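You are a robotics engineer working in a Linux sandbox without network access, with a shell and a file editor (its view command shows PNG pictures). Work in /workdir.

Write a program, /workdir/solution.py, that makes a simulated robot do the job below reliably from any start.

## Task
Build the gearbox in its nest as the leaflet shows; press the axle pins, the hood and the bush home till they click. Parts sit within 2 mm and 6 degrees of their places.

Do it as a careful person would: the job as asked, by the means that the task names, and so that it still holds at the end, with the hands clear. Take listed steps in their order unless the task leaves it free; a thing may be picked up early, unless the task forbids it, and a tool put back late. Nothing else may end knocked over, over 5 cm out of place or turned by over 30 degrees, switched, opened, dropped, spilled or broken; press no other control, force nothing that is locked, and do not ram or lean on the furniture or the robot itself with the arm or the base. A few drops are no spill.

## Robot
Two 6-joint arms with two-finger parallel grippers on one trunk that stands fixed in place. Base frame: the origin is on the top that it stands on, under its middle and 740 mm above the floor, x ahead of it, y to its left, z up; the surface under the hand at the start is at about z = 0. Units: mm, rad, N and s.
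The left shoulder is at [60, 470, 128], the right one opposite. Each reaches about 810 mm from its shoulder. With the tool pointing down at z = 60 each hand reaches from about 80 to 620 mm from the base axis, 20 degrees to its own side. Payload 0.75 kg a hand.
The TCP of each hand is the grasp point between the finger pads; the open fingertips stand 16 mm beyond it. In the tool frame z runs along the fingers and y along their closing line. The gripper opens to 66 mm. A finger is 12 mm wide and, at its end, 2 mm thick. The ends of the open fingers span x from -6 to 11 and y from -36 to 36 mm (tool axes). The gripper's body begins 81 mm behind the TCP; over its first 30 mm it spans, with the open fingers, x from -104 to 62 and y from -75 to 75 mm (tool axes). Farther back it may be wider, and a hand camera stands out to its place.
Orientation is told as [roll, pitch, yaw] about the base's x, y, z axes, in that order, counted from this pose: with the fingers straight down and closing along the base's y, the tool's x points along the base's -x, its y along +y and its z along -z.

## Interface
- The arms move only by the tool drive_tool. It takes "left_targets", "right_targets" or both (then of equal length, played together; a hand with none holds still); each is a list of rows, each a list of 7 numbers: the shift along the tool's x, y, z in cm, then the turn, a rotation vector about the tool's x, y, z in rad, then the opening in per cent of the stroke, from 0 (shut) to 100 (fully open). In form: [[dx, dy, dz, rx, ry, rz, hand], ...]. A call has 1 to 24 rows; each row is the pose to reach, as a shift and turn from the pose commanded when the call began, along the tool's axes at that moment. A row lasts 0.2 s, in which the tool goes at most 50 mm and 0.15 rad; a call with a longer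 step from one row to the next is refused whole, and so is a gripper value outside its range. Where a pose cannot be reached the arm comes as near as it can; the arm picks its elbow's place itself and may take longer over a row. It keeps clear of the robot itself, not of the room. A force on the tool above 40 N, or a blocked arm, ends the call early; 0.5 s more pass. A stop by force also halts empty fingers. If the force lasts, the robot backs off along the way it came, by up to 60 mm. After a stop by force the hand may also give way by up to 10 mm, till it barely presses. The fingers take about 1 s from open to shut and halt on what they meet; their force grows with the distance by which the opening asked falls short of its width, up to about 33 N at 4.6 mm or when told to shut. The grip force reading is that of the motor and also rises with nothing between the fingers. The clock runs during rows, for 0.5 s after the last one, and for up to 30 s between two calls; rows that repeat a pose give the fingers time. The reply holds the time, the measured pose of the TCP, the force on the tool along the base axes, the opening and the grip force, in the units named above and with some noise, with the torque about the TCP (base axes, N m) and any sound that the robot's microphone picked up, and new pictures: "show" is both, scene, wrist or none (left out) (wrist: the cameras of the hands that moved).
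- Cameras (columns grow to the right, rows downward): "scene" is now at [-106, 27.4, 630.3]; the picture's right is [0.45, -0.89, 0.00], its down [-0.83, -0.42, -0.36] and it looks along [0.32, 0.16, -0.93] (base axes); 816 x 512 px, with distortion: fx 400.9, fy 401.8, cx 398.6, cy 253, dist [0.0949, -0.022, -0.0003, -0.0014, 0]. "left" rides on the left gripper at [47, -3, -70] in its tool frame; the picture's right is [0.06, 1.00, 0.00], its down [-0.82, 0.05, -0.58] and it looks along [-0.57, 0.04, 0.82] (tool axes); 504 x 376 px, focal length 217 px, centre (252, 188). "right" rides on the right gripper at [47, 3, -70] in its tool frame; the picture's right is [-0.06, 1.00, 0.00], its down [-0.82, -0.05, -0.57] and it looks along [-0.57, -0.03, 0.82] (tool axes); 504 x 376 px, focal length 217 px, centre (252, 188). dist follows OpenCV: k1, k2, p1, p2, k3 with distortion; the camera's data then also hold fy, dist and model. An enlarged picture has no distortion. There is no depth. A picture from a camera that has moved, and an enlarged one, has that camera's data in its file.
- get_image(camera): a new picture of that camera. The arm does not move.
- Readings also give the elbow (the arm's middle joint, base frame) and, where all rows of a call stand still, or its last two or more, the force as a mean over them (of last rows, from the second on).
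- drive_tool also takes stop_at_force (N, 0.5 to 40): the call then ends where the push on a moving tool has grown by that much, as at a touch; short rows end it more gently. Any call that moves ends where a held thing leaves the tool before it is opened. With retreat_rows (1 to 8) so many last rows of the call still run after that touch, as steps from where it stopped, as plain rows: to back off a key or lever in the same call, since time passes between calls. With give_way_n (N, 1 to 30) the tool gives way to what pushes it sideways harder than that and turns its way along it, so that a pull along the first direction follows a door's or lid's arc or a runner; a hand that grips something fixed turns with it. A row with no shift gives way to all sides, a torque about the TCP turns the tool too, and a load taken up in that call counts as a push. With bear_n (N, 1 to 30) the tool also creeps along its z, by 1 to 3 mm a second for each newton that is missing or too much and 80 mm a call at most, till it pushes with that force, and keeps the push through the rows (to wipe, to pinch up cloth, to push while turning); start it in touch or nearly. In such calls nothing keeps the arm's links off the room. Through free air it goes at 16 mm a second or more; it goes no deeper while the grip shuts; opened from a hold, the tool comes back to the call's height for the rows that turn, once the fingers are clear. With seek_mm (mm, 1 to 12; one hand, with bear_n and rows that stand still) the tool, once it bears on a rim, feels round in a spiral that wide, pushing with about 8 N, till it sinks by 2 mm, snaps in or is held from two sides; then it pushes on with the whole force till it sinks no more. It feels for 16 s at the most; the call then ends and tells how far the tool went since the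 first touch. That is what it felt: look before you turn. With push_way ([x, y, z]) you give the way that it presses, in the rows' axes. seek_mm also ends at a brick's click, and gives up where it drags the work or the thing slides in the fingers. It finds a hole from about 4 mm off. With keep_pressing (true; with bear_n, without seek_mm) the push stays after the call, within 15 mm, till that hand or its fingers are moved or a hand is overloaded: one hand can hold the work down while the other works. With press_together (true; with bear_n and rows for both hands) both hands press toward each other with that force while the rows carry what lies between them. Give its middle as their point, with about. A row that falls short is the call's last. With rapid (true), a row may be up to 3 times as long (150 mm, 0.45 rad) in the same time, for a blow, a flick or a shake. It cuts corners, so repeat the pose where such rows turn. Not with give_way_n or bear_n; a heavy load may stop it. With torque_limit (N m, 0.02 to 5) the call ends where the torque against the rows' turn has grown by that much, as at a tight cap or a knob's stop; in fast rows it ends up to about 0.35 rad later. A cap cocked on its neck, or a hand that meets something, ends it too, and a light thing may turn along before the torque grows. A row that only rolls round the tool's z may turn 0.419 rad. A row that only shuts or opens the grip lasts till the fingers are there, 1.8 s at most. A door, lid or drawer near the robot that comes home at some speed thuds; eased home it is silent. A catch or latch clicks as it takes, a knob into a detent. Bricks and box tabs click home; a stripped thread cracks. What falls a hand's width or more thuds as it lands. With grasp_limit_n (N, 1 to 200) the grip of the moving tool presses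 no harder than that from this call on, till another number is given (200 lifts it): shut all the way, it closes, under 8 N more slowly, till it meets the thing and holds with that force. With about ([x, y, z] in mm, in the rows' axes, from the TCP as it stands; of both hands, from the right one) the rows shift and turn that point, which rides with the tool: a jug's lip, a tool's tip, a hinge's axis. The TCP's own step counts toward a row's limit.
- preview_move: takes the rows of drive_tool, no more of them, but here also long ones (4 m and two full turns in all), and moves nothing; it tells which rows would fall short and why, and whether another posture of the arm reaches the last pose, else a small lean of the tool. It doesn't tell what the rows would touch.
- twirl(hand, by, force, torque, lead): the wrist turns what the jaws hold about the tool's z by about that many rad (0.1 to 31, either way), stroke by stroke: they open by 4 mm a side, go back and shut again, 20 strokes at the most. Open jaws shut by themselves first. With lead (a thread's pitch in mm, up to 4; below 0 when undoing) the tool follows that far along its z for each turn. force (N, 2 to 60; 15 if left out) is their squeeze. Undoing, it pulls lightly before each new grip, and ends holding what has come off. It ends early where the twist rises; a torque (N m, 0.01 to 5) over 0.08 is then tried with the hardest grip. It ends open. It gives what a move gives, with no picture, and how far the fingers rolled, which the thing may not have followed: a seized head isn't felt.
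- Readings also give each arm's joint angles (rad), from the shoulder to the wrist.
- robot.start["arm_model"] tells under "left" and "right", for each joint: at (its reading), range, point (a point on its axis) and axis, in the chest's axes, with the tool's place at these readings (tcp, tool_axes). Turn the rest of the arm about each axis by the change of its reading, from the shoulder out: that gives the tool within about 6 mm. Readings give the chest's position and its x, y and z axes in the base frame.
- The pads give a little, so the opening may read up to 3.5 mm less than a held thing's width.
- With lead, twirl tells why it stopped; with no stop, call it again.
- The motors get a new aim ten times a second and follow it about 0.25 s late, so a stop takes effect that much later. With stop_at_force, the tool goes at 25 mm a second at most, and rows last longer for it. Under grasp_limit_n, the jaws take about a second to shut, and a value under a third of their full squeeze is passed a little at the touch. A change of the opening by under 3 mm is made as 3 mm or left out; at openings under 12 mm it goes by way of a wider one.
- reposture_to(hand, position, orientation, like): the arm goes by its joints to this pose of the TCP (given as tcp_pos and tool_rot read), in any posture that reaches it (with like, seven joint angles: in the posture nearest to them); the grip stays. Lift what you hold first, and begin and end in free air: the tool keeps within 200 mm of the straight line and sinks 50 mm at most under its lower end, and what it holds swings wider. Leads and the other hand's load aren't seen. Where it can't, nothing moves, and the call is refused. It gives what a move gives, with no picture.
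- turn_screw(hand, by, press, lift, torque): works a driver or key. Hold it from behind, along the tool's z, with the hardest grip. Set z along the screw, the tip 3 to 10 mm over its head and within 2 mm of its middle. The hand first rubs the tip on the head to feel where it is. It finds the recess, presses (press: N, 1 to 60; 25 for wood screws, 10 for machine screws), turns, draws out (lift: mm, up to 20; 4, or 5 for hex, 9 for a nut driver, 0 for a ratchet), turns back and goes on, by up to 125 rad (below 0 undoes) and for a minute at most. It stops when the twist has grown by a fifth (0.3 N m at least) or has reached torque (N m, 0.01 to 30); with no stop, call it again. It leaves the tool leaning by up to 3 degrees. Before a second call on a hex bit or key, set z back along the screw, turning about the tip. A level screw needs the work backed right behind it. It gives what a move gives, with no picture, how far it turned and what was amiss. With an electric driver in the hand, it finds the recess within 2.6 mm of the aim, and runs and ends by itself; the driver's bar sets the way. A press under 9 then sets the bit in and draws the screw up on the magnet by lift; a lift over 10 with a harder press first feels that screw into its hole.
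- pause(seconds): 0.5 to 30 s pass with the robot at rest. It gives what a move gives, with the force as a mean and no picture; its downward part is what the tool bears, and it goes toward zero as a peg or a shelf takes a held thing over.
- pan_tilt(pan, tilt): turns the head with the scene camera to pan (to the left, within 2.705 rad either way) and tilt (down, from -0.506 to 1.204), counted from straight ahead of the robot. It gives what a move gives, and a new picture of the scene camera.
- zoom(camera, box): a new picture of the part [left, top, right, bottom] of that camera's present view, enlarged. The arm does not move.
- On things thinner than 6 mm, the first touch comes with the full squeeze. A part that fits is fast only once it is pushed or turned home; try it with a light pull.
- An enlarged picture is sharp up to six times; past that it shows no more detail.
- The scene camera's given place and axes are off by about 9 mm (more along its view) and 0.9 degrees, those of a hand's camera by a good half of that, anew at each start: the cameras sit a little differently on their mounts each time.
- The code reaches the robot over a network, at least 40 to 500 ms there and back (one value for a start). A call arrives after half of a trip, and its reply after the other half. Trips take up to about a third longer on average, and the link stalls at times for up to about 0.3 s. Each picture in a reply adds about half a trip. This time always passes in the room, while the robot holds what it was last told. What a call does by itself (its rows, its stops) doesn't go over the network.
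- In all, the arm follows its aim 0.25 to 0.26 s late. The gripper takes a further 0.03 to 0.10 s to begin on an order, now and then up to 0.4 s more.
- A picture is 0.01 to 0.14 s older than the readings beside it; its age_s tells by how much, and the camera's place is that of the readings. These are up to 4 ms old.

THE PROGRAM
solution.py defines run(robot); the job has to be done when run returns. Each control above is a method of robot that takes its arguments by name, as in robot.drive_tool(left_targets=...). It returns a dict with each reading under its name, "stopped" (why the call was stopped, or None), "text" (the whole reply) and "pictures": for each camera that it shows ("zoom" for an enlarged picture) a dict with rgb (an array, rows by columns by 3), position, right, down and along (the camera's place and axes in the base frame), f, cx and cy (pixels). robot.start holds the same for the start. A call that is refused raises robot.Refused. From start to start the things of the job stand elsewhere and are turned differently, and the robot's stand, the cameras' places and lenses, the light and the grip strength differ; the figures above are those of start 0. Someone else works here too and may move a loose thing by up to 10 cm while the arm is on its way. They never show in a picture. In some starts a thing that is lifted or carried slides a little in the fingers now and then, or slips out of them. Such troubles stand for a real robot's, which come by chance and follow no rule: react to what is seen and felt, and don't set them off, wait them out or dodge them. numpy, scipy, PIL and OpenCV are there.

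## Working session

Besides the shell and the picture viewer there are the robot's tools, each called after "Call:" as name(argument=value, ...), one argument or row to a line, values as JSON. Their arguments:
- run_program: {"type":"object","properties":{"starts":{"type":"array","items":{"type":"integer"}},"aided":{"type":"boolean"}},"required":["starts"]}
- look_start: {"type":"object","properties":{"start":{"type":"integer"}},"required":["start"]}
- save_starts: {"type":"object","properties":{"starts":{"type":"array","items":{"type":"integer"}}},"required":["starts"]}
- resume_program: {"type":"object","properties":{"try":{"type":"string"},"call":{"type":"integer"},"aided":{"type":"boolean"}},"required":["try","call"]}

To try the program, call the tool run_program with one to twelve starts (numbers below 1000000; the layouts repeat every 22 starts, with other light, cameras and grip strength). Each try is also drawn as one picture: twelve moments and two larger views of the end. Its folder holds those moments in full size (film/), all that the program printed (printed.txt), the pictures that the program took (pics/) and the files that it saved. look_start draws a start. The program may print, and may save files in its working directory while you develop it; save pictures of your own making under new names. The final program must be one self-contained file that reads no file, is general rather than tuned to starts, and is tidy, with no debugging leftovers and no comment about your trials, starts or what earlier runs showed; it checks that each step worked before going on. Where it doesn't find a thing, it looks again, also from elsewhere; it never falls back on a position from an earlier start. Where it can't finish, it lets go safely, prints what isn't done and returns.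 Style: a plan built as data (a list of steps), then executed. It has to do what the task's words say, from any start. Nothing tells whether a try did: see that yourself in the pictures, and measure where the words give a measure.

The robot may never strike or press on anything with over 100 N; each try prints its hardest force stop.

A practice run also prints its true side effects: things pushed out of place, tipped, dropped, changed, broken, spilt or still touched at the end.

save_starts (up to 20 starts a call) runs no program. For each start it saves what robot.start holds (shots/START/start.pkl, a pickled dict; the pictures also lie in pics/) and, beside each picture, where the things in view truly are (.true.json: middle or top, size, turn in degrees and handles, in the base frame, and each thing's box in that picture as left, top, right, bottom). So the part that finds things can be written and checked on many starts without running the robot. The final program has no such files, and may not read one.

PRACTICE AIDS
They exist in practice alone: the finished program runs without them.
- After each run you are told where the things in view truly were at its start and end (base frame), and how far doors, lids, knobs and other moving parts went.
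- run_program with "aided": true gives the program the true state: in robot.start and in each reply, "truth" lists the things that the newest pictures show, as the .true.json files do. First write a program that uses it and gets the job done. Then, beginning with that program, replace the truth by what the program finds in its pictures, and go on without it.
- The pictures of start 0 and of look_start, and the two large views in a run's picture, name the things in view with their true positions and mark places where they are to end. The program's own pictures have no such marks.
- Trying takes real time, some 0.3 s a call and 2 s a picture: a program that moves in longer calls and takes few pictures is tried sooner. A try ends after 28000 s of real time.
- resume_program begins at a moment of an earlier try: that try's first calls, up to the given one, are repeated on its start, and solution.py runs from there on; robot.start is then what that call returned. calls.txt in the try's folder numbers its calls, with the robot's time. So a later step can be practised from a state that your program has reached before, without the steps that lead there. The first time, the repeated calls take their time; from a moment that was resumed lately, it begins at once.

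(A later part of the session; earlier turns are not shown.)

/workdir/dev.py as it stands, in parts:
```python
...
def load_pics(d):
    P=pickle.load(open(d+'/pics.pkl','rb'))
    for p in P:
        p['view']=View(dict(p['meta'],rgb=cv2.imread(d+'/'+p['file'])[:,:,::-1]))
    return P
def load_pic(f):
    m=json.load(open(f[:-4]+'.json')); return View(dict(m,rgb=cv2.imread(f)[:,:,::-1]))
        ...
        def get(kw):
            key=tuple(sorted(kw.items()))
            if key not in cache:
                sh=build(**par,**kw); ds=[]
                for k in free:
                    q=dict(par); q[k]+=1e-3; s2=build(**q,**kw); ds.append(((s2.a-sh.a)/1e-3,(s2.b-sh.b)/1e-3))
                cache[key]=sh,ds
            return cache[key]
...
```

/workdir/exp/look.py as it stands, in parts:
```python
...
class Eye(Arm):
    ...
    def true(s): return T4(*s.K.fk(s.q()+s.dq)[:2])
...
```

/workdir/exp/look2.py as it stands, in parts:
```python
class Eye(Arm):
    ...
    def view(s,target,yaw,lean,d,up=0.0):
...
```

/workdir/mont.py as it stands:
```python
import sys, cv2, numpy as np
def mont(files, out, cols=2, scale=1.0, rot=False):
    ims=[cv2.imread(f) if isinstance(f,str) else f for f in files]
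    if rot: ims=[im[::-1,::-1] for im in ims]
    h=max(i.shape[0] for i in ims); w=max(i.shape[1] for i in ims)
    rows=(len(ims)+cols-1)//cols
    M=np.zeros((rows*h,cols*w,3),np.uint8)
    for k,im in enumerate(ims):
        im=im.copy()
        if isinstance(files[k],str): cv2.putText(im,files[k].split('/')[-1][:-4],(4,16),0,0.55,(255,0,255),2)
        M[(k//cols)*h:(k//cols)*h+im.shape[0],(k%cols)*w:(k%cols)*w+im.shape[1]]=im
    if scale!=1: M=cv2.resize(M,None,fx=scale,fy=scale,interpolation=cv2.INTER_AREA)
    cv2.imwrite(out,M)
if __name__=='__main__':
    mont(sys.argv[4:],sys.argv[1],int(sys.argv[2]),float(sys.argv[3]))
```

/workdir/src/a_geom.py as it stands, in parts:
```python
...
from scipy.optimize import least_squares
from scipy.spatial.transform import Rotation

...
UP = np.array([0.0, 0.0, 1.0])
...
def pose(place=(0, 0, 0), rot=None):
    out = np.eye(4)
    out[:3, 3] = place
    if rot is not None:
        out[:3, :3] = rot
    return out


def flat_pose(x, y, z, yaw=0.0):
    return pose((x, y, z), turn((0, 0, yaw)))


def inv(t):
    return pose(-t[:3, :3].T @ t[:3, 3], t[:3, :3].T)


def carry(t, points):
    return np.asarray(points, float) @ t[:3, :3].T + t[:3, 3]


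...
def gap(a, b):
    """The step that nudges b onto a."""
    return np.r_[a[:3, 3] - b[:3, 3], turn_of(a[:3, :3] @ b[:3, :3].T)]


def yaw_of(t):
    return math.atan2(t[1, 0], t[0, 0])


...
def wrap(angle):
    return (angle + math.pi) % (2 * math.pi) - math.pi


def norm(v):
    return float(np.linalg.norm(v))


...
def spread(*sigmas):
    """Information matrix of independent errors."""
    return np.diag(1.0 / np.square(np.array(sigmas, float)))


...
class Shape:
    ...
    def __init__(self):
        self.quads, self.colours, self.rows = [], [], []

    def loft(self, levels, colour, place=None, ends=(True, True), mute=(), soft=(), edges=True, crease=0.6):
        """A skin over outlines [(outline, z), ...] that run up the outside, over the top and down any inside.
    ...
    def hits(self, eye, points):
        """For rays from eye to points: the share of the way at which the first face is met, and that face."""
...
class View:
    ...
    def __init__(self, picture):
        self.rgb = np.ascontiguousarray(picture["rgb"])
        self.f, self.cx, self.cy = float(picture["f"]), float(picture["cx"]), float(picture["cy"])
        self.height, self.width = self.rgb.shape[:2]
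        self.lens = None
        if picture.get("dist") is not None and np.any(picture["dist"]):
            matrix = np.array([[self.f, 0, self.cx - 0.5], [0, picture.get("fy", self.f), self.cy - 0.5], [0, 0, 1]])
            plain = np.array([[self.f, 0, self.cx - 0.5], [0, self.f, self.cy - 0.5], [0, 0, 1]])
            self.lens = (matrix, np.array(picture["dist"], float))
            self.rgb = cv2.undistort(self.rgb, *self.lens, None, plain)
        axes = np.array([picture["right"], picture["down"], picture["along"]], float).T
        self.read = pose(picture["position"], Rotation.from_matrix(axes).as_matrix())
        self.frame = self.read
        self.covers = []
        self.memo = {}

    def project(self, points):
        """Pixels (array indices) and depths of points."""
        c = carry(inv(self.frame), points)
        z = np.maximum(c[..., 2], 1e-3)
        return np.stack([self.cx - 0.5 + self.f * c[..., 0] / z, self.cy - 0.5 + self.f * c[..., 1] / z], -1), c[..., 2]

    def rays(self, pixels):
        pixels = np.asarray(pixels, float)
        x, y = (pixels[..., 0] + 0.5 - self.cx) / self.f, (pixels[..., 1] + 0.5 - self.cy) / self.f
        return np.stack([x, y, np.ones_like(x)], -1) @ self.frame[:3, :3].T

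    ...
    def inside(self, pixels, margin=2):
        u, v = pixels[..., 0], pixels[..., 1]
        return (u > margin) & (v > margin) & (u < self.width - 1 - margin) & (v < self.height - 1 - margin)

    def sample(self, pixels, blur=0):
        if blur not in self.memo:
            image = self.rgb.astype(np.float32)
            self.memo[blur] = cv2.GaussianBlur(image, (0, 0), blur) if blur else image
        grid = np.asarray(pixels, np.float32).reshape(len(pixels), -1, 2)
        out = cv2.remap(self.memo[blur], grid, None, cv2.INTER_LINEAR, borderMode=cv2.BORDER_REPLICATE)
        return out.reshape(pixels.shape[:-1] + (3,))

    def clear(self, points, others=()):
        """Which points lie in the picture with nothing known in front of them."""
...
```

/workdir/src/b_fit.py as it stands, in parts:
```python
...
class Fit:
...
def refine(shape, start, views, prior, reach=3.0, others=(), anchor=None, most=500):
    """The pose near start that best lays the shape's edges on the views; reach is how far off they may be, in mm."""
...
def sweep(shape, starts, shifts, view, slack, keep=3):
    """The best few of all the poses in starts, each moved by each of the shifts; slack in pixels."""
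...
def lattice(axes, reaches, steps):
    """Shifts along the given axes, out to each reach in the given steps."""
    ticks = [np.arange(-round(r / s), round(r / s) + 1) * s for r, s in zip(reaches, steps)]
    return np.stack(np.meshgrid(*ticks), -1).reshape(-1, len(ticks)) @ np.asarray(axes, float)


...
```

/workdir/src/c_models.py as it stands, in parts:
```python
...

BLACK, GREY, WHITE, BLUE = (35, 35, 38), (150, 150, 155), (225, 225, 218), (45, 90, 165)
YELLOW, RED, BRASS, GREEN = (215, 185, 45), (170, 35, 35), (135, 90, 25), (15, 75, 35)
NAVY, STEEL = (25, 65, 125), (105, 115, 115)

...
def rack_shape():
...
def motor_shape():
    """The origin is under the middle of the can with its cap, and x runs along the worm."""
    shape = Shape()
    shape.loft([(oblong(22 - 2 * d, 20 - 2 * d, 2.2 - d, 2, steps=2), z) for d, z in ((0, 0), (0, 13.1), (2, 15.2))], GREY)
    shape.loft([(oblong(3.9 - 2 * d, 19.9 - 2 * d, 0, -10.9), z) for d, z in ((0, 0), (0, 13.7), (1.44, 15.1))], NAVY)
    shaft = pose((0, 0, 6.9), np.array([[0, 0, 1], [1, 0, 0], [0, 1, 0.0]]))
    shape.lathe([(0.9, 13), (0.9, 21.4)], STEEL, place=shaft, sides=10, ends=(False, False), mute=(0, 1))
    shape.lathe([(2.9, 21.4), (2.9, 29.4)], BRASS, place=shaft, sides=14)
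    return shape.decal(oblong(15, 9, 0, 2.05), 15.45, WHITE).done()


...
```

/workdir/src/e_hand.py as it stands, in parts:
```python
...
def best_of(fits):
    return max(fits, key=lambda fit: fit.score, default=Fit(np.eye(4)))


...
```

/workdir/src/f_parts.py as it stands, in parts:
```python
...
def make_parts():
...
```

View /workdir/v/a.png

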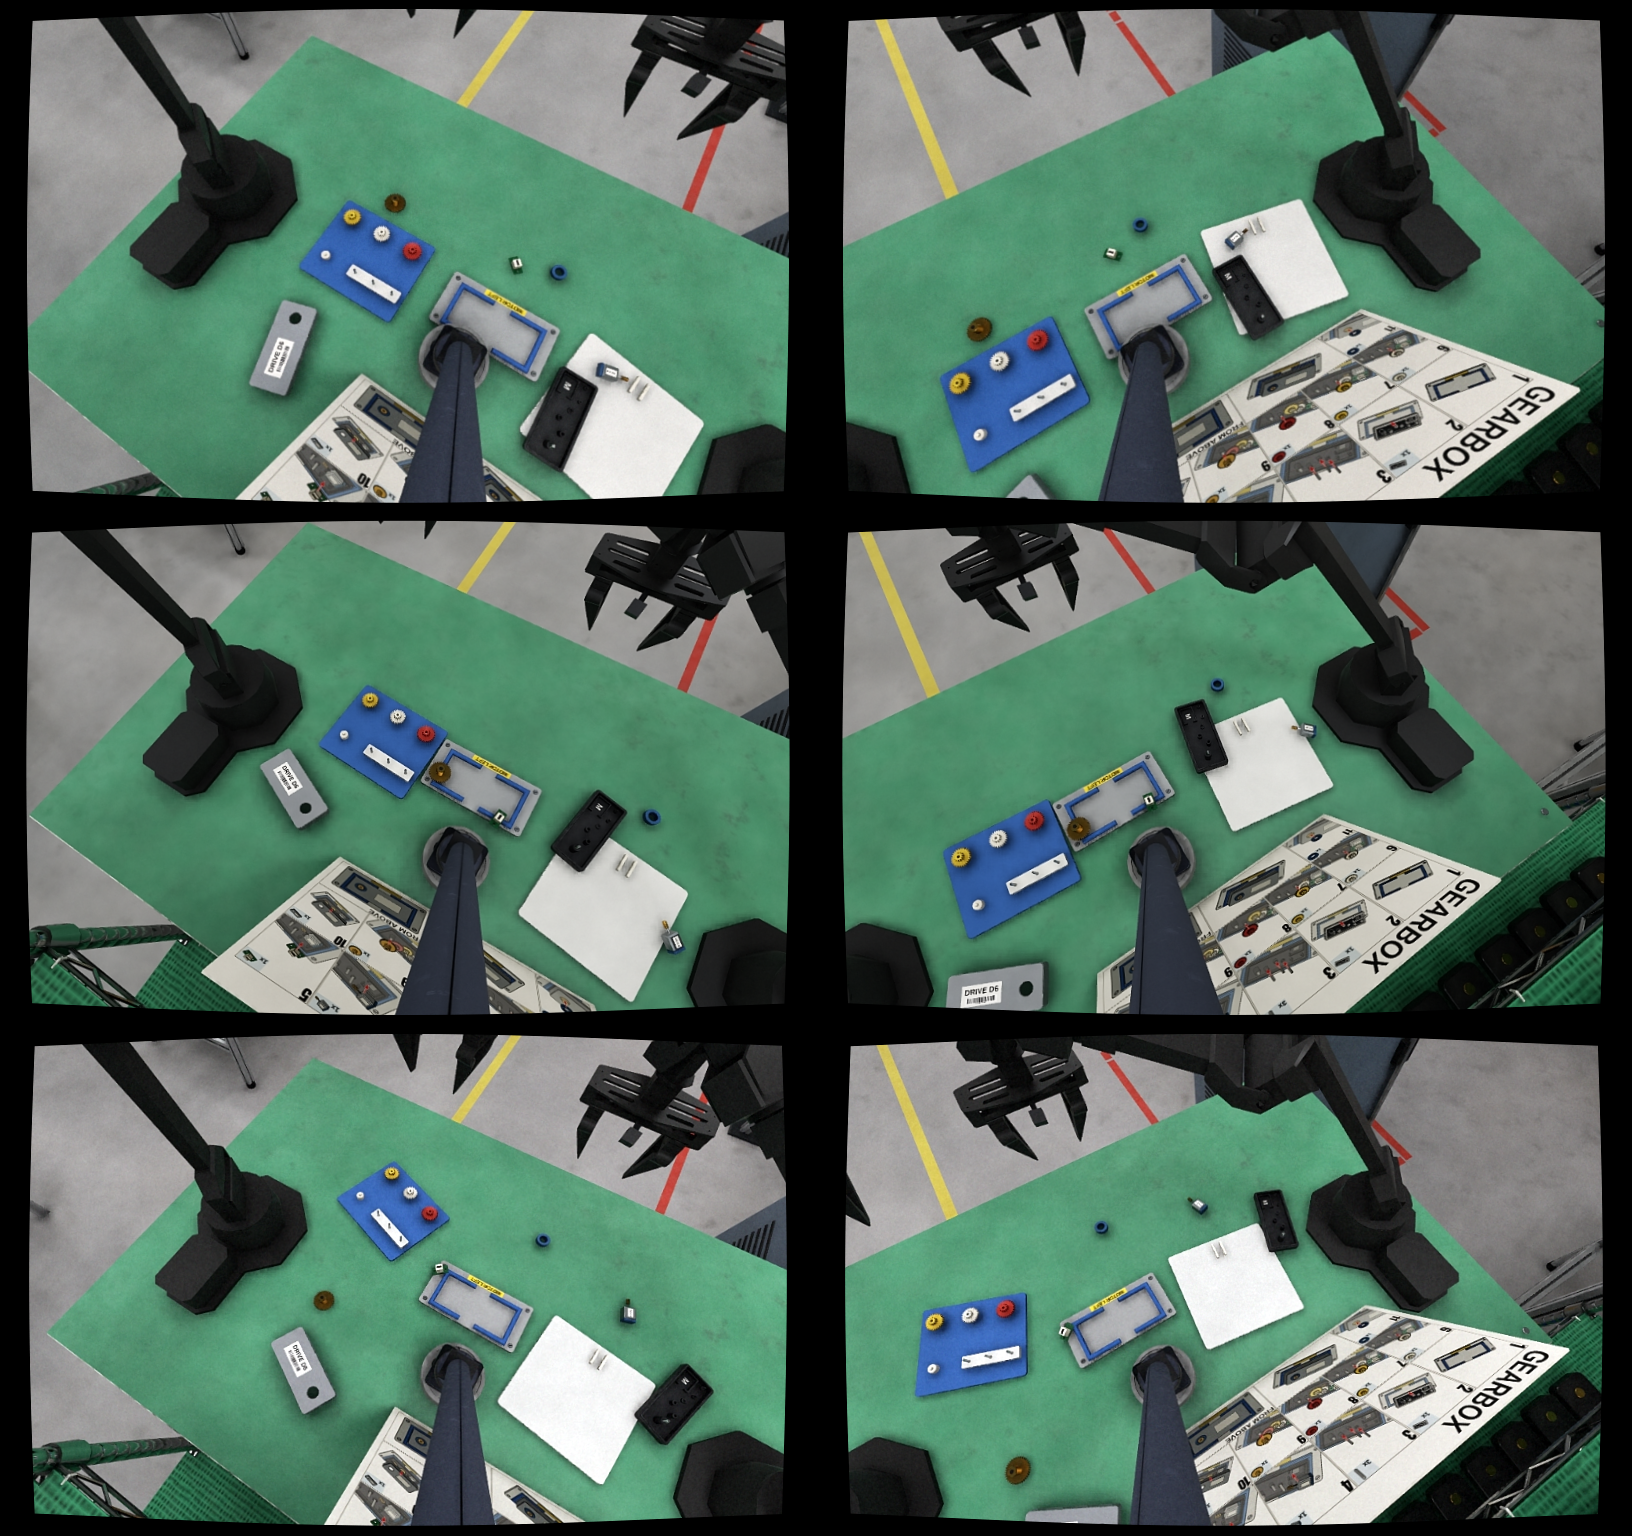

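```bash
cd /workdir && cat > exp/det0.py <<'E'
from dev import *
NAMES={'gear housing':'housing','worm motor':'motor','motor driver board':'driver board','gearbox hood':'hood','output bush':'bush'}
def truth_poses(things):
    out={}
    for t in things:
        n=NAMES.get(t['name'],t['name']); T=flat_pose(*t['centre'][:2],t['foot_top_z'][0],np.radians(t['yaw']))
        if n=='motor': T=T@pose((-9,0,0))
        out[n]=(T,t['tilt'])
        if n=='gear parts board': out['rack']=(T@pose((-35,35,5)),0)
    return out
def table_colour(view):
    px=view.rgb[::4,::4].reshape(-1,3).astype(float)
    g=(px[:,1]>1.25*px[:,0])&(px[:,1]>1.1*px[:,2])&(px[:,1]>60)
    return np.median(px[g],0)
E
cat > /tmp/t.py <<'E'
from det0 import *
parts=make_parts(); SH={n:p.shape for n,p in parts.items()}; SH['rack']=rack_shape()
stats={}
for s in range(22,34):
    P=load_pics(f'runs/020_start{s}'); TP=truth_poses(json.load(open(f'runs/020_start{s}/truth.json')).values())
    tab={p['q'][1]:table_colour(p['view']) for p in P if p['q'][0]=='full'}
    print(s,tab[0.55],tab[-0.55])
    for p in P:
        n=NAMES.get(p['q'][0],p['q'][0]); v=p['view']
        for n in ([n] if n!='gear parts board' else ['rack','white gear','yellow gear','red gear']):
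            if n not in SH or n not in TP or TP[n][1]>6: continue
            sh=SH[n]; T=TP[n][0]
            c=sweep(sh,[T],lattice(np.eye(3)[:2],(27,27),(1,1)),v,4,3)
            f=best_of(refine(sh,t,[v],spread(20,20,5,.05,.05,.1),2) for t in c)
            pix=v.project(carry(f.pose,sh.middle))[0]+lattice(np.eye(2),(250,250),(3,3)); pix=pix[v.inside(pix)]
            b=inv(f.pose); sh_,face=sh.hits(carry(b,v.frame[:3,3]),carry(b,v.frame[:3,3]+v.rays(pix)*600))
            rgb=v.sample(pix); ok=face>=0
            print('   ',n,round(f.score,2),gap(f.pose,T)[:3],end=';')
            for col in np.unique(sh.colours,axis=0):
                m=ok&(sh.colours[face]==col).all(1)
                if m.sum()>5: stats.setdefault((n,tuple(col)),[]).append(np.percentile(rgb[m]/tab[p['q'][1]]*[70,150,105],[20,50,80],axis=0))
    print()
for k,v in sorted(stats.items()):
    v=np.array(v); print(k[0],np.array(k[1]),len(v),'med',np.median(v,0).round().tolist(),'min',v[:,1].min(0).round(),'max',v[:,1].max(0).round())
E
./r /tmp/t.py | cut -c1-420
```

```text
22 [ 81. 148. 113.] [ 79. 146. 111.]
    output gear 0.68 [-12.88  -3.53  11.27];    hood 0.84 [-14.73  -2.13  15.11];    rack 0.91 [-11.09  -1.18   4.6 ];    white gear 0.39 [-1.58  7.58 -0.74];    yellow gear 0.34 [ 5.27  7.29 -2.86];    red gear 0.27 [  1.29 -17.92   2.36];    housing 0.65 [-11.72  10.81  14.16];    motor 0.76 [-11.05   9.46  13.38];    driver board 0.82 [-9.46 11.38 11.49];    bush 0.8 [-9.85 10.43 11.73];
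23 [ 74. 136. 102.] [ 75. 137. 103.]
    output gear 0.73 [ 7.63  2.52 -9.98];    hood 0.92 [  6.48   1.37 -11.19];    rack 0.91 [ 6.75  1.6  -8.78];    white gear 0.46 [ 1.11 -2.45  1.25];    yellow gear 0.3 [-6.95 -3.67 -0.65];    red gear 0.28 [ -0.1  -23.81  -0.75];    housing 0.77 [ 2.98 -6.1  -6.42];    driver board 0.89 [ 3.04 -6.44 -8.91];    bush 0.88 [ 4.32 -5.44 -6.75];
24 [ 91. 156. 117.] [ 90. 156. 117.]
    output gear 0.7 [ 5.53 -0.52 -7.47];    hood 0.93 [ 5.39 -0.47 -7.76];    bush 0.61 [ 7.25  1.82 -7.59];    rack 0.96 [ 4.4   1.15 -6.13];    white gear 0.35 [ 9.34 13.51 -0.  ];    yellow gear 0.64 [ 1.35 -0.9  -2.75];    red gear 0.3 [  4.16 -18.85  -0.1 ];    housing 0.68 [-0.19 -2.71  0.34];    motor 0.83 [ 4.5  -2.77 -2.08];    driver board 0.89 [ 4.43 -4.18 -7.21];
25 [ 74. 130. 103.] [ 77. 138. 109.]
    output gear 0.72 [-6.31  7.29 -5.64];    hood 0.92 [-3.88  8.21 -4.29];    rack 0.91 [-3.28  7.98 -5.77];    white gear 0.34 [-9.02 -1.57  0.09];    yellow gear 0.33 [-13.     1.69   0.38];    red gear 0.51 [-6.21  6.16 -2.34];    housing 0.76 [ 3.32  6.24 -1.51];    motor 0.78 [ 6.01  4.28 -5.34];    driver board 0.84 [ 3.62  7.04 -4.83];    bush 0.86 [ 5.52  5.29 -4.46];
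26 [ 78. 143. 110.] [ 77. 142. 109.]
    output gear 0.72 [-3.12  1.66  1.21];    motor 0.75 [-4.31  1.42  4.16];    hood 0.93 [-4.13  1.13 -1.43];    rack 0.83 [ 0.72  4.24 -8.91];    white gear 0.3 [14.11  4.61 -1.46];    yellow gear 0.29 [-10.97  -4.07   0.03];    red gear 0.53 [-1.81  1.58 -1.7 ];    housing 0.72 [-1.39  2.54  0.58];    driver board 0.88 [-2.67  4.36  1.5 ];    bush 0.79 [-0.47  3.46  0.35];
27 [ 93. 164. 123.] [ 95. 168. 126.]
    hood 0.89 [ 3.87 -0.46  2.46];    rack 0.97 [6.35 0.41 0.81];    white gear 0.41 [-0.33 -1.56  0.06];    yellow gear 0.32 [ 1.45 -2.16 -2.59];    red gear 0.29 [-3.51  0.53 -0.36];    housing 0.75 [ 3.33 -6.    3.06];    motor 0.77 [ 5.36 -6.53  1.51];    driver board 0.85 [ 3.28 -5.8   3.95];    bush 0.82 [ 3.94 -4.79  3.41];
28 [ 71. 131.  99.] [ 74. 136. 103.]
    output gear 0.68 [ 2.53 -4.42 -4.32];    hood 0.95 [ 3.27 -0.04 -6.41];    rack 0.95 [ 3.09 -3.19 -3.52];    white gear 0.36 [-8.74 -2.42  0.43];    yellow gear 0.38 [ 2.37 10.94  1.4 ];    red gear 0.27 [  7.59 -22.39  -1.61];    housing 0.7 [-3.61 -4.88 -4.82];    motor 0.81 [-5.01 -1.11  1.55];    driver board 0.92 [-1.69 -3.45 -3.62];    bush 0.83 [-3.79 -5.31 -2.34];
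29 [ 71. 132.  99.] [ 71. 132. 100.]
    output gear 0.72 [ 22.16   8.6  -11.51];    hood 0.92 [ 22.95   9.87 -17.08];    rack 0.94 [ 21.77   9.58 -10.56];    white gear 0.34 [7.89 6.62 2.17];    yellow gear 0.33 [10.82  4.59 -1.93];    red gear 0.3 [20.9  -8.06 -1.07];    housing 0.69 [ 15.07 -14.03  -6.81];    motor 0.8 [ 15.84 -14.62  -7.92];    driver board 0.84 [ 14.85 -14.56  -7.94];    bush 0.76 [ 14.65 -14.68  -7.89];
30 [ 86. 155. 119.] [ 86. 156. 119.]
    output gear 0.73 [-11.35  -7.64   1.11];    hood 0.94 [-10.89  -7.83   0.7 ];    rack 0.95 [-9.8  -6.6  -1.11];    white gear 0.43 [-15.74  -9.82  -0.27];    yellow gear 0.32 [-14.48  13.68  -0.  ];    red gear 0.28 [-1.53  8.08 -0.52];    housing 0.75 [-10.95   6.37   1.58];    motor 0.8 [-11.94   7.39   0.54];    bush 0.91 [-13.96   8.49   0.47];
31 [ 74. 136.  99.] [ 75. 138. 100.]
    output gear 0.68 [17.18 -3.05 -7.58];    hood 0.85 [ 19.43  -0.74 -15.17];    rack 0.9 [17.13 -3.29 -7.93];    white gear 0.33 [  7.39 -15.88   0.62];    yellow gear 0.42 [13.47 -9.5  -2.28];    red gear 0.28 [ 18.93 -28.     0.93];    housing 0.7 [  2.4  -16.82  -3.99];    motor 0.78 [  2.88 -16.01  -4.91];    bush 0.8 [  1.57 -17.19  -4.09];
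32 [104. 175. 127.] [105. 177. 129.]
    driver board 0.86 [ 3.7  13.91  4.86];    hood 0.93 [ 3.46 14.49  2.96];    rack 0.97 [ 4.31 14.71  2.83];    white gear 0.4 [ 3.94 12.15 -2.11];    yellow gear 0.39 [ 5.54 12.43 -2.39];    red gear 0.3 [20.18  2.8   0.24];    housing 0.79 [16.65  2.93  3.84];    motor 0.78 [16.46  0.67  2.04];    bush 0.73 [14.72  0.93  3.6 ];
33 [ 64. 126. 105.] [ 65. 127. 106.]
    output gear 0.73 [ 3.49 -7.45 -6.8 ];    hood 0.83 [ 4.53 -6.3  -8.53];    rack 0.94 [ 3.42 -8.62 -5.27];    white gear 0.38 [ -4.9  -16.99  -0.47];    yellow gear 0.32 [ 1.33  4.98 -1.24];    red gear 0.26 [ 21.35 -18.33  -4.04];    housing 0.68 [-6.24 -6.8  -5.66];    motor 0.82 [-5.72 -7.15 -6.55];    bush 0.87 [-6.61 -7.68 -7.55];
bush [ 45.  90. 165.] 12 med [[8.0, 33.0, 43.0], [32.0, 71.0, 101.0], [41.0, 89.0, 129.0]] min [27. 63. 91.] max [ 46.  94. 130.]
driver board [15. 75. 35.] 9 med [[12.0, 57.0, 27.0], [15.0, 73.0, 34.0], [21.0, 82.0, 39.0]] min [11. 63. 29.] max [19. 81. 38.]
driver board [35. 35. 38.] 9 med [[22.0, 26.0, 24.0], [23.0, 29.0, 28.0], [29.0, 32.0, 29.0]] min [19. 23. 21.] max [29. 35. 33.]
driver board [225. 225. 218.] 9 med [[87.0, 109.0, 84.0], [181.0, 209.0, 178.0], [200.0, 227.0, 196.0]] min [116. 147. 114.] max [213. 245. 214.]
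hood [35. 35. 38.] 12 med [[8.0, 20.0, 13.0], [11.0, 26.0, 18.0], [13.0, 31.0, 21.0]] min [ 8. 21. 13.] max [14. 33. 23.]
hood [150. 150. 155.] 12 med [[114.0, 140.0, 133.0], [118.0, 146.0, 138.0], [121.0, 149.0, 141.0]] min [112. 136. 130.] max [136. 162. 157.]
hood [225. 225. 218.] 12 med [[137.0, 160.0, 149.0], [208.0, 244.0, 221.0], [213.0, 251.0, 227.0]] min [171. 218. 204.] max [234. 271. 252.]
housing [35. 35. 38.] 12 med [[18.0, 22.0, 22.0], [27.0, 33.0, 32.0], [35.0, 43.0, 41.0]] min [19. 25. 23.] max [34. 42. 40.]
housing [105. 115. 115.] 12 med [[25.0, 34.0, 30.0], [38.0, 60.0, 49.0], [79.0, 105.0, 90.0]] min [26. 33. 30.] max [57. 78. 68.]
housing [225. 225. 218.] 12 med [[80.0, 93.0, 86.0], [152.0, 180.0, 163.0], [192.0, 222.0, 205.0]] min [ 94. 113. 106.] max [209. 245. 228.]
motor [ 25.  65. 125.] 11 med [[10.0, 39.0, 43.0], [20.0, 53.0, 81.0], [31.0, 71.0, 103.0]] min [ 8. 31. 43.] max [47. 74. 98.]
motor [105. 115. 115.] 11 med [[52.0, 62.0, 53.0], [82.0, 102.0, 91.0], [104.0, 126.0, 117.0]] min [38. 42. 31.] max [201. 238. 221.]
motor [135.  90.  25.] 11 med [[42.0, 49.0, 7.0], [57.0, 58.0, 13.0], [82.0, 74.0, 23.0]] min [38. 38.  6.] max [121. 107.  43.]
motor [150. 150. 155.] 11 med [[31.0, 72.0, 52.0], [82.0, 107.0, 94.0], [101.0, 126.0, 116.0]] min [58. 78. 70.] max [105. 127. 118.]
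motor [225. 225. 218.] 11 med [[192.0, 224.0, 203.0], [208.0, 241.0, 223.0], [212.0, 247.0, 225.0]] min [170. 216. 204.] max [239. 278. 255.]
output gear [35. 35. 38.] 10 med [[19.0, 23.0, 16.0], [20.0, 25.0, 23.0], [22.0, 26.0, 25.0]] min [17. 21. 19.] max [22. 26. 25.]
output gear [135.  90.  25.] 10 med [[53.0, 47.0, 10.0], [66.0, 60.0, 16.0], [77.0, 67.0, 20.0]] min [54. 50. 13.] max [71. 64. 18.]
rack [35. 35. 38.] 12 med [[78.0, 93.0, 85.0], [90.0, 110.0, 102.0], [96.0, 116.0, 108.0]] min [66. 81. 70.] max [103. 124. 114.]
rack [225. 225. 218.] 12 med [[165.0, 197.0, 185.0], [191.0, 225.0, 206.0], [196.0, 231.0, 211.0]] min [168. 207. 190.] max [212. 242. 221.]
red gear [170.  35.  35.] 12 med [[40.0, 49.0, 41.0], [45.0, 80.0, 109.0], [124.0, 94.0, 148.0]] min [40. 40. 34.] max [133.  96. 140.]
white gear [35. 35. 38.] 1 med [[70.0, 81.0, 68.0], [97.0, 108.0, 91.0], [107.0, 120.0, 99.0]] min [ 97. 108.  91.] max [ 97. 108.  91.]
white gear [225. 225. 218.] 12 med [[25.0, 54.0, 78.0], [90.0, 113.0, 119.0], [188.0, 216.0, 186.0]] min [38. 76. 92.] max [181. 206. 177.]
yellow gear [215. 185.  45.] 12 med [[33.0, 49.0, 34.0], [70.0, 93.0, 52.0], [174.0, 175.0, 78.0]] min [45. 60. 47.] max [163. 173. 120.]
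```

```bash
cd /workdir && cat > /tmp/t.py <<'E'
from det0 import *
for s in range(22):
    th=json.load(open(f'shots/{s}/pics/000_scene.true.json'))['things']
    print(s,[(t['name'],t['centre'],t['size'],t['yaw'],t['tilt'],t['foot_top_z']) for t in th if 'leaf' in t['name'] or 'nest' in t['name']], len(th))
ims=[]
for s in (22,27):
    P=load_pics(f'runs/020_start{s}')
    ims+=[p['view'].rgb[:,:,::-1] for p in P if p['q'][0]=='full' and abs(p['q'][1])>1]
cv2.imwrite('v/a.png',np.hstack(ims))
E
./r /tmp/t.py | cut -c1-420; ls runs/019_start3 | head -20; ls runs/019_start3/film | head -20
```

```text
0 [] 11
1 [] 11
2 [] 10
3 [] 11
4 [] 11
5 [] 14
6 [] 11
7 [] 11
8 [] 11
9 [] 11
10 [] 11
11 [] 11
12 [] 12
13 [] 11
14 [] 12
15 [] 11
16 [] 11
17 [] 11
18 [] 11
19 [] 11
20 [] 11
21 [] 11
calls.txt
film
film.png
fits.pkl
log.pkl
out.txt
p000.png
p001.png
p002.png
p003.png
p004.png
p005.png
p006.png
p007.png
p008.png
p009.png
p010.png
p011.png
p012.png
p013.png
00_91s.png
01_108s.png
02_131s.png
03_169s.png
04_199s.png
05_235s.png
06_276s.png
07_324s.png
08_381s.png
09_471s.png
10_553s.png
11_644s.png
```

View /workdir/v/a.png

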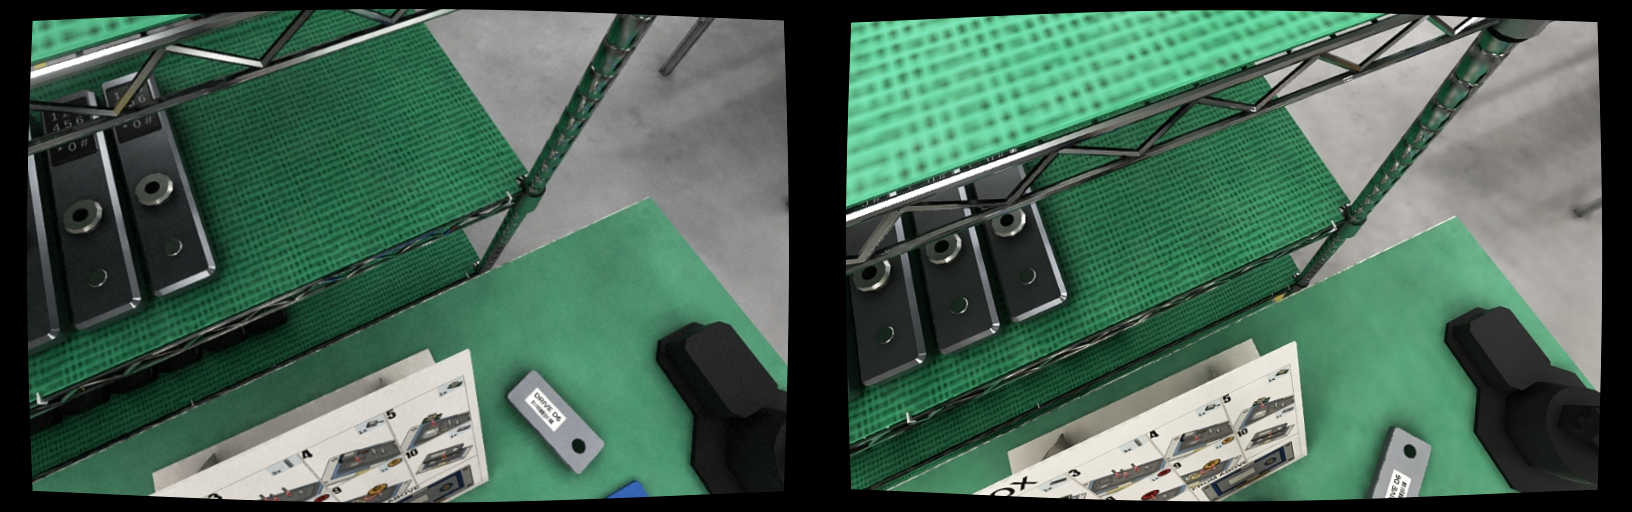

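```bash
cd /workdir && cat > src/c_search.py <<'E'


# ---------------------------------------------------------------- finding shapes by their colours

TABLE = np.array([80.0, 143.0, 110.0])


def balance(view):
    """The gains that undo a camera's brightness and colour cast, from the green top in its picture."""
    pixels = view.rgb[::4, ::4].reshape(-1, 3).astype(float)
    green = (pixels[:, 1] > 1.3 * pixels[:, 0]) & (pixels[:, 1] > 1.1 * pixels[:, 2]) & (pixels[:, 1] > 60)
    return TABLE / np.median(pixels[green], 0) if green.mean() > 0.03 else None


def likeness(view, colour, blur):
    """How well each pixel agrees with a colour, from 0 to 1, with a border of undecided pixels."""
    key = (tuple(colour), blur)
    if key not in view.memo:
        ratio = np.log((view.rgb * view.gain + 15) / (np.array(colour) + 15)).astype(np.float32)
        bright = ratio.mean(2)
        like = np.exp(-0.5 * (np.square(bright / 0.4) + np.square((ratio - bright[..., None]) / 0.2).sum(2)))
        like = np.pad(cv2.GaussianBlur(like, (0, 0), blur), 1, constant_values=0.2)
        view.memo[key] = like
    return view.memo[key]


def swatches(shape):
    """Points on the shape as seen from above, by colour and with weights; the last ones lie just beside it."""
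    if shape.swatches is None:
        step = shape.radius / 40
        places = lattice(np.eye(3)[:2], ((shape.high - shape.low) / 2 + 8)[:2], (step, step)) + shape.middle
        eye = shape.middle + 3000 * UP
        share, face = shape.hits(eye, places)
        points = eye + (places - eye) * np.minimum(share, 1)[:, None]
        colours, kind, area = np.unique(shape.colours[face[face >= 0]], axis=0, return_inverse=True, return_counts=True)
        weights = np.sqrt(area) * (area > 0.015 * area.sum())
        groups = [(colours[k], points[face >= 0][kind.ravel() == k], weights[k] / weights.sum()) for k in np.argsort(-area) if weights[k]]
        apart = cKDTree(places[face >= 0]).query(places)[0]
        groups.append((groups[0][0], places[(apart > 4) & (apart < 7)], -0.6))
        pick = np.random.RandomState(0).permutation
        shape.swatches = [(colour, pick(spots)[:int(10 + 70 * abs(weight))], weight) for colour, spots, weight in groups]
    return shape.swatches


def colour_match(shape, where, view, shifts=np.zeros((1, 3)), slack=0.5):
    """How well the picture has the shape's colours, for a pose moved by each of the shifts."""
    score = np.zeros(len(shifts))
    for colour, points, weight in swatches(shape):
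        like = likeness(view, colour, slack)
        pixels = view.project(carry(where, points)[None] + shifts[:, None])[0] + 1.5
        u, v = np.clip(pixels[..., 0], 0, view.width + 1).astype(int), np.clip(pixels[..., 1], 0, view.height + 1).astype(int)
        score += weight * like[v, u].mean(1)
    return score


def search(shape, symmetry, view, places, step, keep=5):
    """Poses among the places, at any yaw, where the picture has the shape's colours; the best first."""
    pixels, depth = view.project(places + shape.middle[2] * UP)
    shown = view.inside(pixels) & (depth > 20)
    if not shown.any():
        return []
    scale = view.f / np.median(depth[shown])
    near = cv2.blur(likeness(view, swatches(shape)[0][0], 0.5), (int(shape.radius * scale * 1.4) + 1,) * 2)
    places = places[shown][near[tuple((pixels[shown, ::-1] + 1.5).astype(int).T)] > 0.06]
    places = places[view.clear(places + shape.high[2] * UP)]
    if len(places) == 0:
        return []
    turns = int(2 * math.pi * shape.radius / step / 2 / symmetry) + 1 if symmetry in (1, 2) else 1
    yaws = np.arange(turns) * 2 * math.pi / max(symmetry, 1) / turns
    slack = round(max(0.5, 0.4 * step * scale), 1)
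    scores = np.array([colour_match(shape, flat_pose(0, 0, 0, yaw), view, places, slack) for yaw in yaws])
    found, score = [], scores.max(0)
    while len(found) < keep and score.max() > 0.05:
        k = int(np.argmax(score))
        found.append(Fit(flat_pose(*places[k], yaws[np.argmax(scores[:, k])]), float(score[k])))
        score[np.linalg.norm(places - places[k], axis=1) < 0.8 * shape.radius] = -1
    return found
E
python3 - <<'E'
import re
s=open('src/a_geom.py').read()
s=s.replace("from scipy.spatial.transform","from scipy.spatial import cKDTree\nfrom scipy.spatial.transform")
s=s.replace("        self.quads, self.colours, self.rows = [], [], []\n","        self.quads, self.colours, self.rows = [], [], []\n        self.swatches = None\n")
s=s.replace("        self.covers = []\n","        self.gain = np.ones(3)\n        self.covers = []\n")
open('src/a_geom.py','w').write(s)
s=open('src/c_models.py').read()
s=s.replace('''BLACK, GREY, WHITE, BLUE = (35, 35, 38), (150, 150, 155), (225, 225, 218), (45, 90, 165)
YELLOW, RED, BRASS, GREEN = (215, 185, 45), (170, 35, 35), (135, 90, 25), (15, 75, 35)
NAVY, STEEL = (25, 65, 125), (105, 115, 115)''','''BLACK, GREY, WHITE, BLUE = (30, 30, 32), (135, 139, 145), (215, 213, 206), (36, 70, 112)
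YELLOW, RED, BRASS, GREEN = (185, 155, 45), (140, 35, 35), (80, 60, 18), (17, 70, 36)
NAVY, STEEL = (25, 55, 90), (95, 102, 100)''')
s=s.replace("for d, z in ((0, 0), (0, 13.1), (2, 15.2))], GREY)","for d, z in ((0, 0), (0, 13.1), (2, 15.2))], STEEL)")
open('src/c_models.py','w').write(s)
E
cat > exp/det1.py <<'E'
from det0 import *
parts=make_parts(); SH={n:(p.shape,p.symmetry) for n,p in parts.items() if not n.startswith('pin')}; SH['rack']=(rack_shape(),2)
def cases():
    for s in range(22,34):
        P=load_pics(f'runs/020_start{s}'); TP=truth_poses(json.load(open(f'runs/020_start{s}/truth.json')).values())
        for p in P:
            if p['q'][0]=='full' and abs(p['q'][1])<1: yield f"{s}{'+' if p['q'][1]>0 else '-'}",p['view'],TP
    for s in range(22):
        yield str(s),load_pic(f'shots/{s}/pics/000_scene.png'),truth_poses(json.load(open(f'shots/{s}/pics/000_scene.true.json'))['things'])
if __name__=='__main__':
  res={}; t0=time.time()
  for tag,v,TP in cases():
    v.gain=balance(v)
    for n,(sh,sym) in SH.items():
        if n not in TP: continue
        T=TP[n][0]
        if not v.inside(v.project(carry(T,sh.middle))[0],15): continue
        step=max(2.5,sh.radius/12)
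        z=13 if n in('white gear','red gear','yellow gear') else 3
        places=lattice(np.eye(3)[:2],(330,420),(step,step))+[80,0,z]
        places=places[(places[:,0]>-55)|(places[:,1]>140)]
        f=search(sh,sym,v,places,step,6)
        r=[k for k,x in enumerate(f) if norm(gap(x.pose,T)[:2])<(38 if sh.radius>30 else 30)]
        rank=r[0] if r else 9
        others=[x.score for k,x in enumerate(f) if k not in r]
        res.setdefault(n,[]).append((tag,rank,f[rank].score if r else 0,max(others,default=0),np.degrees(wrap((yaw_of(f[rank].pose)-yaw_of(T))*sym)/sym) if r and sym in(1,2) else 0))
  print(time.time()-t0)
  for n,r in res.items():
    a=np.array([x[1:] for x in r]); print(n,len(r),'true',np.percentile(a[:,1],[0,10,50]),'false',np.percentile(a[:,2],[50,90,100]),[(x[0],x[1]) for x in r if x[1]],'yaw',[(x[0],round(x[4])) for x in r if abs(x[4])>20])
E
./r exp/det1.py
```

```text
Still running in the background as job /tmp/bash_jobs.1000/cac706e1618b (pid 4397).
```

```bash
cd /workdir && kill -- -$(cat /tmp/bash_jobs.1000/cac706e1618b/pid); cat > /tmp/t.py <<'E'
from det1 import *
tag,v,TP=next(cases()); v.gain=balance(v)
for n,(sh,sym) in SH.items():
    t0=time.time(); sw=swatches(sh); t1=time.time()
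    step=max(2.5,sh.radius/12)
    places=lattice(np.eye(3)[:2],(330,420),(step,step))+[80,0,3]
    f=search(sh,sym,v,places,step,6)
    print(n,[(c.tolist(),len(p),round(w,2)) for c,p,w in sw],round(t1-t0,2),round(time.time()-t1,2),[round(x.score,2) for x in f],gap(f[0].pose,TP[n][0])[:2],flush=True)
E
timeout 300 ./r /tmp/t.py
```

```text
housing [([30.0, 30.0, 32.0], 80, np.float64(1.0)), ([30.0, 30.0, 32.0], 52, -0.6)] 0.02 0.98 [0.74, 0.63, 0.6, 0.52, 0.43, 0.4] [-11.92  -8.82]
motor [([95.0, 102.0, 100.0], 37, np.float64(0.39)), ([215.0, 213.0, 206.0], 28, np.float64(0.26)), ([25.0, 55.0, 90.0], 23, np.float64(0.19)), ([80.0, 60.0, 18.0], 20, np.float64(0.15)), ([95.0, 102.0, 100.0], 52, -0.6)] 0.03 21.53 [0.48, 0.48, 0.47, 0.45, 0.44, 0.42] [  1.37 396.7 ]
driver board [([17.0, 70.0, 36.0], 46, np.float64(0.52)), ([215.0, 213.0, 206.0], 31, np.float64(0.3)), ([30.0, 30.0, 32.0], 22, np.float64(0.18)), ([17.0, 70.0, 36.0], 52, -0.6)] 0.01 0.33 [0.42, 0.18, 0.17, 0.17, 0.16, 0.16] [-11.5  -7. ]
output gear [([80.0, 60.0, 18.0], 69, np.float64(0.85)), ([30.0, 30.0, 32.0], 20, np.float64(0.15)), ([80.0, 60.0, 18.0], 52, -0.6)] 0.02 0.04 [0.45, 0.18, 0.12, 0.12, 0.1, 0.1] [-13.   -3.5]
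hood [([135.0, 139.0, 145.0], 51, np.float64(0.59)), ([215.0, 213.0, 206.0], 30, np.float64(0.29)), ([30.0, 30.0, 32.0], 18, np.float64(0.12)), ([135.0, 139.0, 145.0], 52, -0.6)] 0.01 4.36 [0.64, 0.58, 0.46, 0.45, 0.43, 0.43] [-13.99   1.82]
bush [([36.0, 70.0, 112.0], 80, np.float64(1.0)), ([36.0, 70.0, 112.0], 52, -0.6)] 0.02 0.15 [0.71, 0.53, 0.47, 0.46, 0.46, 0.45] [-9.5 -7. ]
white gear [([215.0, 213.0, 206.0], 69, np.float64(0.85)), ([30.0, 30.0, 32.0], 20, np.float64(0.15)), ([215.0, 213.0, 206.0], 52, -0.6)] 0.02 0.51 [0.77, 0.62, 0.6, 0.59, 0.59, 0.57] [-5.   2.5]
yellow gear [([185.0, 155.0, 45.0], 70, np.float64(0.86)), ([30.0, 30.0, 32.0], 19, np.float64(0.14)), ([185.0, 155.0, 45.0], 52, -0.6)] 0.02 0.07 [0.48, 0.2, 0.16, 0.16, 0.15, 0.15] [-7.5  5. ]
red gear [([140.0, 35.0, 35.0], 70, np.float64(0.87)), ([30.0, 30.0, 32.0], 19, np.float64(0.13)), ([140.0, 35.0, 35.0], 52, -0.6)] 0.02 0.07 [0.53, 0.26, 0.17, 0.16, 0.12, 0.08] [-5.  -2.5]
rack [([215.0, 213.0, 206.0], 70, np.float64(0.87)), ([30.0, 30.0, 32.0], 19, np.float64(0.13)), ([215.0, 213.0, 206.0], 52, -0.6)] 0.01 3.04 [0.66, 0.59, 0.57, 0.54, 0.54, 0.53] [-11.96  -1.14]
```

```bash
cd /workdir && python3 - <<'E'
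s=open('src/c_search.py').read()
a=s.index('def likeness'); 
s=s[:a]+'''def likeness(view, colour, blur):
    """How well each pixel agrees with a colour and not with the bare top, with a border of undecided pixels."""

    def agreement(colour, shade, hue):
        ratio = np.log((view.rgb * view.gain + 15) / (np.array(colour) + 15)).astype(np.float32)
        bright = ratio.mean(2)
        return np.exp(-0.5 * (np.square(bright / shade) + np.square((ratio - bright[..., None]) / hue).sum(2)))

    key = tuple(colour)
    if key not in view.memo:
        view.memo[key] = agreement(colour, 0.4, 0.2) * (1 - agreement(TABLE, 0.3, 0.12))
    if (key, blur) not in view.memo:
        view.memo[key, blur] = np.pad(cv2.GaussianBlur(view.memo[key], (0, 0), blur), 1, constant_values=0.2)
    return view.memo[key, blur]


def swatches(shape):
    """The shape from above as (colour, points, weight), the main colour first; and points just beside it."""
    if shape.swatches is None:
        step = shape.radius / 40
        places = lattice(np.eye(3)[:2], ((shape.high - shape.low) / 2 + 8)[:2], (step, step)) + shape.middle
        eye = shape.middle + 3000 * UP
        share, face = shape.hits(eye, places)
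        points = (eye + (places - eye) * np.minimum(share, 1)[:, None])[face >= 0]
        colours, kind, area = np.unique(shape.colours[face[face >= 0]], axis=0, return_inverse=True, return_counts=True)
        weights = np.sqrt(area) * (area > 0.03 * area.sum())
        weights /= weights.sum()
        mixed = np.random.RandomState(0).permutation
        groups = [(colours[k], mixed(points[kind.ravel() == k])[:int(10 + 60 * weights[k])], weights[k]) for k in np.argsort(-area)]
        apart = cKDTree(places[face >= 0]).query(places)[0]
        shape.swatches = [group for group in groups if group[2]], mixed(places[(apart > 4) & (apart < 7)])[:40]
    return shape.swatches


def colour_match(shape, where, view, shifts=np.zeros((1, 3)), slack=0.5):
    """How well the picture has the shape's colours, for a pose moved by each of the shifts."""

    def found(colour, points):
        pixels = view.project(carry(where, points)[None] + shifts[:, None])[0] + 1.5
        u, v = np.clip(pixels[..., 0], 0, view.width + 1).astype(int), np.clip(pixels[..., 1], 0, view.height + 1).astype(int)
        return likeness(view, colour, slack)[v, u].mean(1)

    groups, beside = swatches(shape)
    score = np.prod([(found(colour, points) + 0.03) ** weight for colour, points, weight in groups], 0)
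    return score * (1 - 0.9 * found(groups[0][0], beside))


def search(shape, symmetry, view, places, step, keep=5):
    """Poses among the places, at any yaw, where the picture has the shape's colours; the best first."""
    pixels, depth = view.project(places + shape.middle[2] * UP)
    shown = view.inside(pixels) & (depth > 20)
    if not shown.any():
        return []
    scale = view.f / np.median(depth[shown])
    at, box = tuple((pixels[shown, ::-1] + 1.5).astype(int).T), (int(shape.radius * scale * 1.6) + 1,) * 2
    near = [cv2.blur(likeness(view, colour, 0.5), box)[at] / weight ** 2 for colour, _, weight in swatches(shape)[0]]
    places = places[shown][np.min(near, 0) > 0.05]
    places = places[view.clear(places + shape.high[2] * UP)] if len(places) else places
    if len(places) == 0:
        return []
    turns = int(math.pi * shape.radius / step / symmetry) + 1 if symmetry in (1, 2) else 1
    yaws = np.arange(turns) * 2 * math.pi / max(symmetry, 1) / turns
    slack = round(max(0.5, 0.4 * step * scale), 1)
    scores = np.array([colour_match(shape, flat_pose(0, 0, 0, yaw), view, places, slack) for yaw in yaws])
    found, score = [], scores.max(0)
    while len(found) < keep and score.max() > 0.05:
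        k = int(np.argmax(score))
        found.append(Fit(flat_pose(*places[k], yaws[np.argmax(scores[:, k])]), float(score[k])))
        score[np.linalg.norm(places - places[k], axis=1) < 0.8 * shape.radius] = -1
    return found
'''
open('src/c_search.py','w').write(s)
s=open('exp/det1.py').read()
s=s.replace("places=places[(places[:,0]>-55)|(places[:,1]>140)]","places=places[((places[:,0]>-55)|(places[:,1]>140))&(places[:,0]<380)]")
open('exp/det1.py','w').write(s)
E
sed -i 's/\[(c.tolist(),len(p),round(w,2)) for c,p,w in sw\],//' /tmp/t.py; timeout 300 ./r /tmp/t.py
```

```text
housing 0.02 0.9 [0.75, 0.64, 0.57, 0.51, 0.46, 0.45] [-11.92  -8.82]
motor 0.02 0.71 [0.27, 0.27, 0.25, 0.25, 0.25, 0.24] [-313.63  176.7 ]
driver board 0.01 0.23 [0.4, 0.21, 0.19, 0.19, 0.19, 0.18] [-11.5  -7. ]
output gear 0.02 0.01 [0.56, 0.27, 0.23, 0.23, 0.22, 0.2] [-13.   -3.5]
hood 0.01 2.02 [0.64, 0.47, 0.46, 0.46, 0.46, 0.45] [-13.99   1.82]
bush 0.01 0.12 [0.74, 0.51, 0.45, 0.45, 0.45, 0.44] [-9.5 -7. ]
white gear 0.01 0.12 [0.6, 0.5, 0.5, 0.49, 0.44, 0.43] [-5.   2.5]
yellow gear 0.02 0.06 [0.59, 0.29, 0.27, 0.25, 0.25, 0.24] [-7.5  5. ]
red gear 0.01 0.06 [0.64, 0.38, 0.27, 0.27, 0.25, 0.21] [-5.  -2.5]
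rack 0.0 1.27 [0.78, 0.68, 0.68, 0.62, 0.61, 0.59] [-11.96  10.85]
```

```bash
cd /workdir && timeout 560 ./r exp/det1.py
```

```text
169.62720370292664
housing 46 true [0.57 0.66 0.75] false [0.58 0.61 0.64] [('15', 1)] yaw [('22+', -179), ('24+', -178), ('24-', -178), ('25+', 177), ('26-', 177), ('27+', 177), ('27-', 177), ('28+', -176), ('29+', 177), ('29-', 177), ('30+', -178), ('31+', 176), ('31-', 176), ('32+', 175), ('32-', 175), ('2', -178), ('3', 177), ('4', 177), ('5', 177), ('6', 175), ('7', 177), ('10', 175), ('15', 176), ('17', -174)]
motor 46 true [0.   0.   0.26] false [0.27 0.45 0.51] [('22+', 9), ('23+', 4), ('23-', 4), ('24-', 9), ('25-', 9), ('26+', 9), ('26-', 9), ('27-', 9), ('28+', 4), ('28-', 9), ('30-', 9), ('31+', 9), ('31-', 9), ('32+', 4), ('32-', 3), ('33+', 9), ('0', 1), ('1', 9), ('3', 9), ('4', 9), ('5', 1), ('7', 3), ('8', 9), ('10', 5), ('11', 9), ('12', 2), ('13', 1), ('15', 2), ('17', 9), ('19', 9), ('20', 9), ('21', 3)] yaw [('28+', -132), ('7', -47), ('21', -48)]
driver board 46 true [0.   0.   0.34] false [0.19 0.22 0.25] [('24+', 9), ('24-', 9), ('28+', 9), ('28-', 9), ('19', 9), ('20', 9)] yaw [('27+', -21), ('17', 22)]
output gear 45 true [0.   0.53 0.63] false [0.   0.33 0.44] [('29-', 3), ('21', 9)] yaw []
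hood 43 true [0.   0.61 0.66] false [0.49 0.52 0.54] [('30-', 9)] yaw [('26-', 176)]
bush 46 true [0.   0.53 0.61] false [0.51 0.53 0.57] [('24-', 9), ('31-', 9), ('5', 1), ('8', 1)] yaw []
white gear 46 true [0.46 0.53 0.56] false [0.47 0.5  0.54] [] yaw []
yellow gear 46 true [0.29 0.41 0.5 ] false [0.23 0.28 0.32] [] yaw []
red gear 46 true [0.4  0.54 0.6 ] false [0.   0.26 0.37] [] yaw []
rack 46 true [0.66 0.76 0.8 ] false [0.64 0.68 0.72] [] yaw []
```

```bash
cd /workdir && cat > /tmp/t.py <<'E'
from det1 import *
ims=[]
want={'24+':['driver board'],'24-':['driver board','bush'],'28+':['driver board'],'28-':['driver board'],'19':['driver board'],'20':['driver board'],'29-':['output gear'],'21':['output gear'],'30-':['hood'],'31-':['bush'],'5':['bush'],'8':['bush']}
for t in '22+ 23+ 24- 25- 26+ 27- 28- 30- 31+ 33+ 1'.split(): want.setdefault(t,[]).append('motor')
for tag,v,TP in cases():
    for n in want.get(tag,[]):
        u=v.project(TP[n][0][:3,3])[0].astype(int); im=np.pad(v.rgb,((40,40),(40,40),(0,0)))[u[1]:u[1]+80,u[0]:u[0]+80,::-1]
        im=cv2.resize(im,None,fx=3,fy=3,interpolation=cv2.INTER_CUBIC); cv2.putText(im,tag+n[:5]+str(TP[n][0][:2,3].astype(int)),(2,14),0,.5,(0,0,255),1); ims.append(im)
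mont(ims,'v/a.png',6)
E
./r /tmp/t.py
```

```text
(no output)
```

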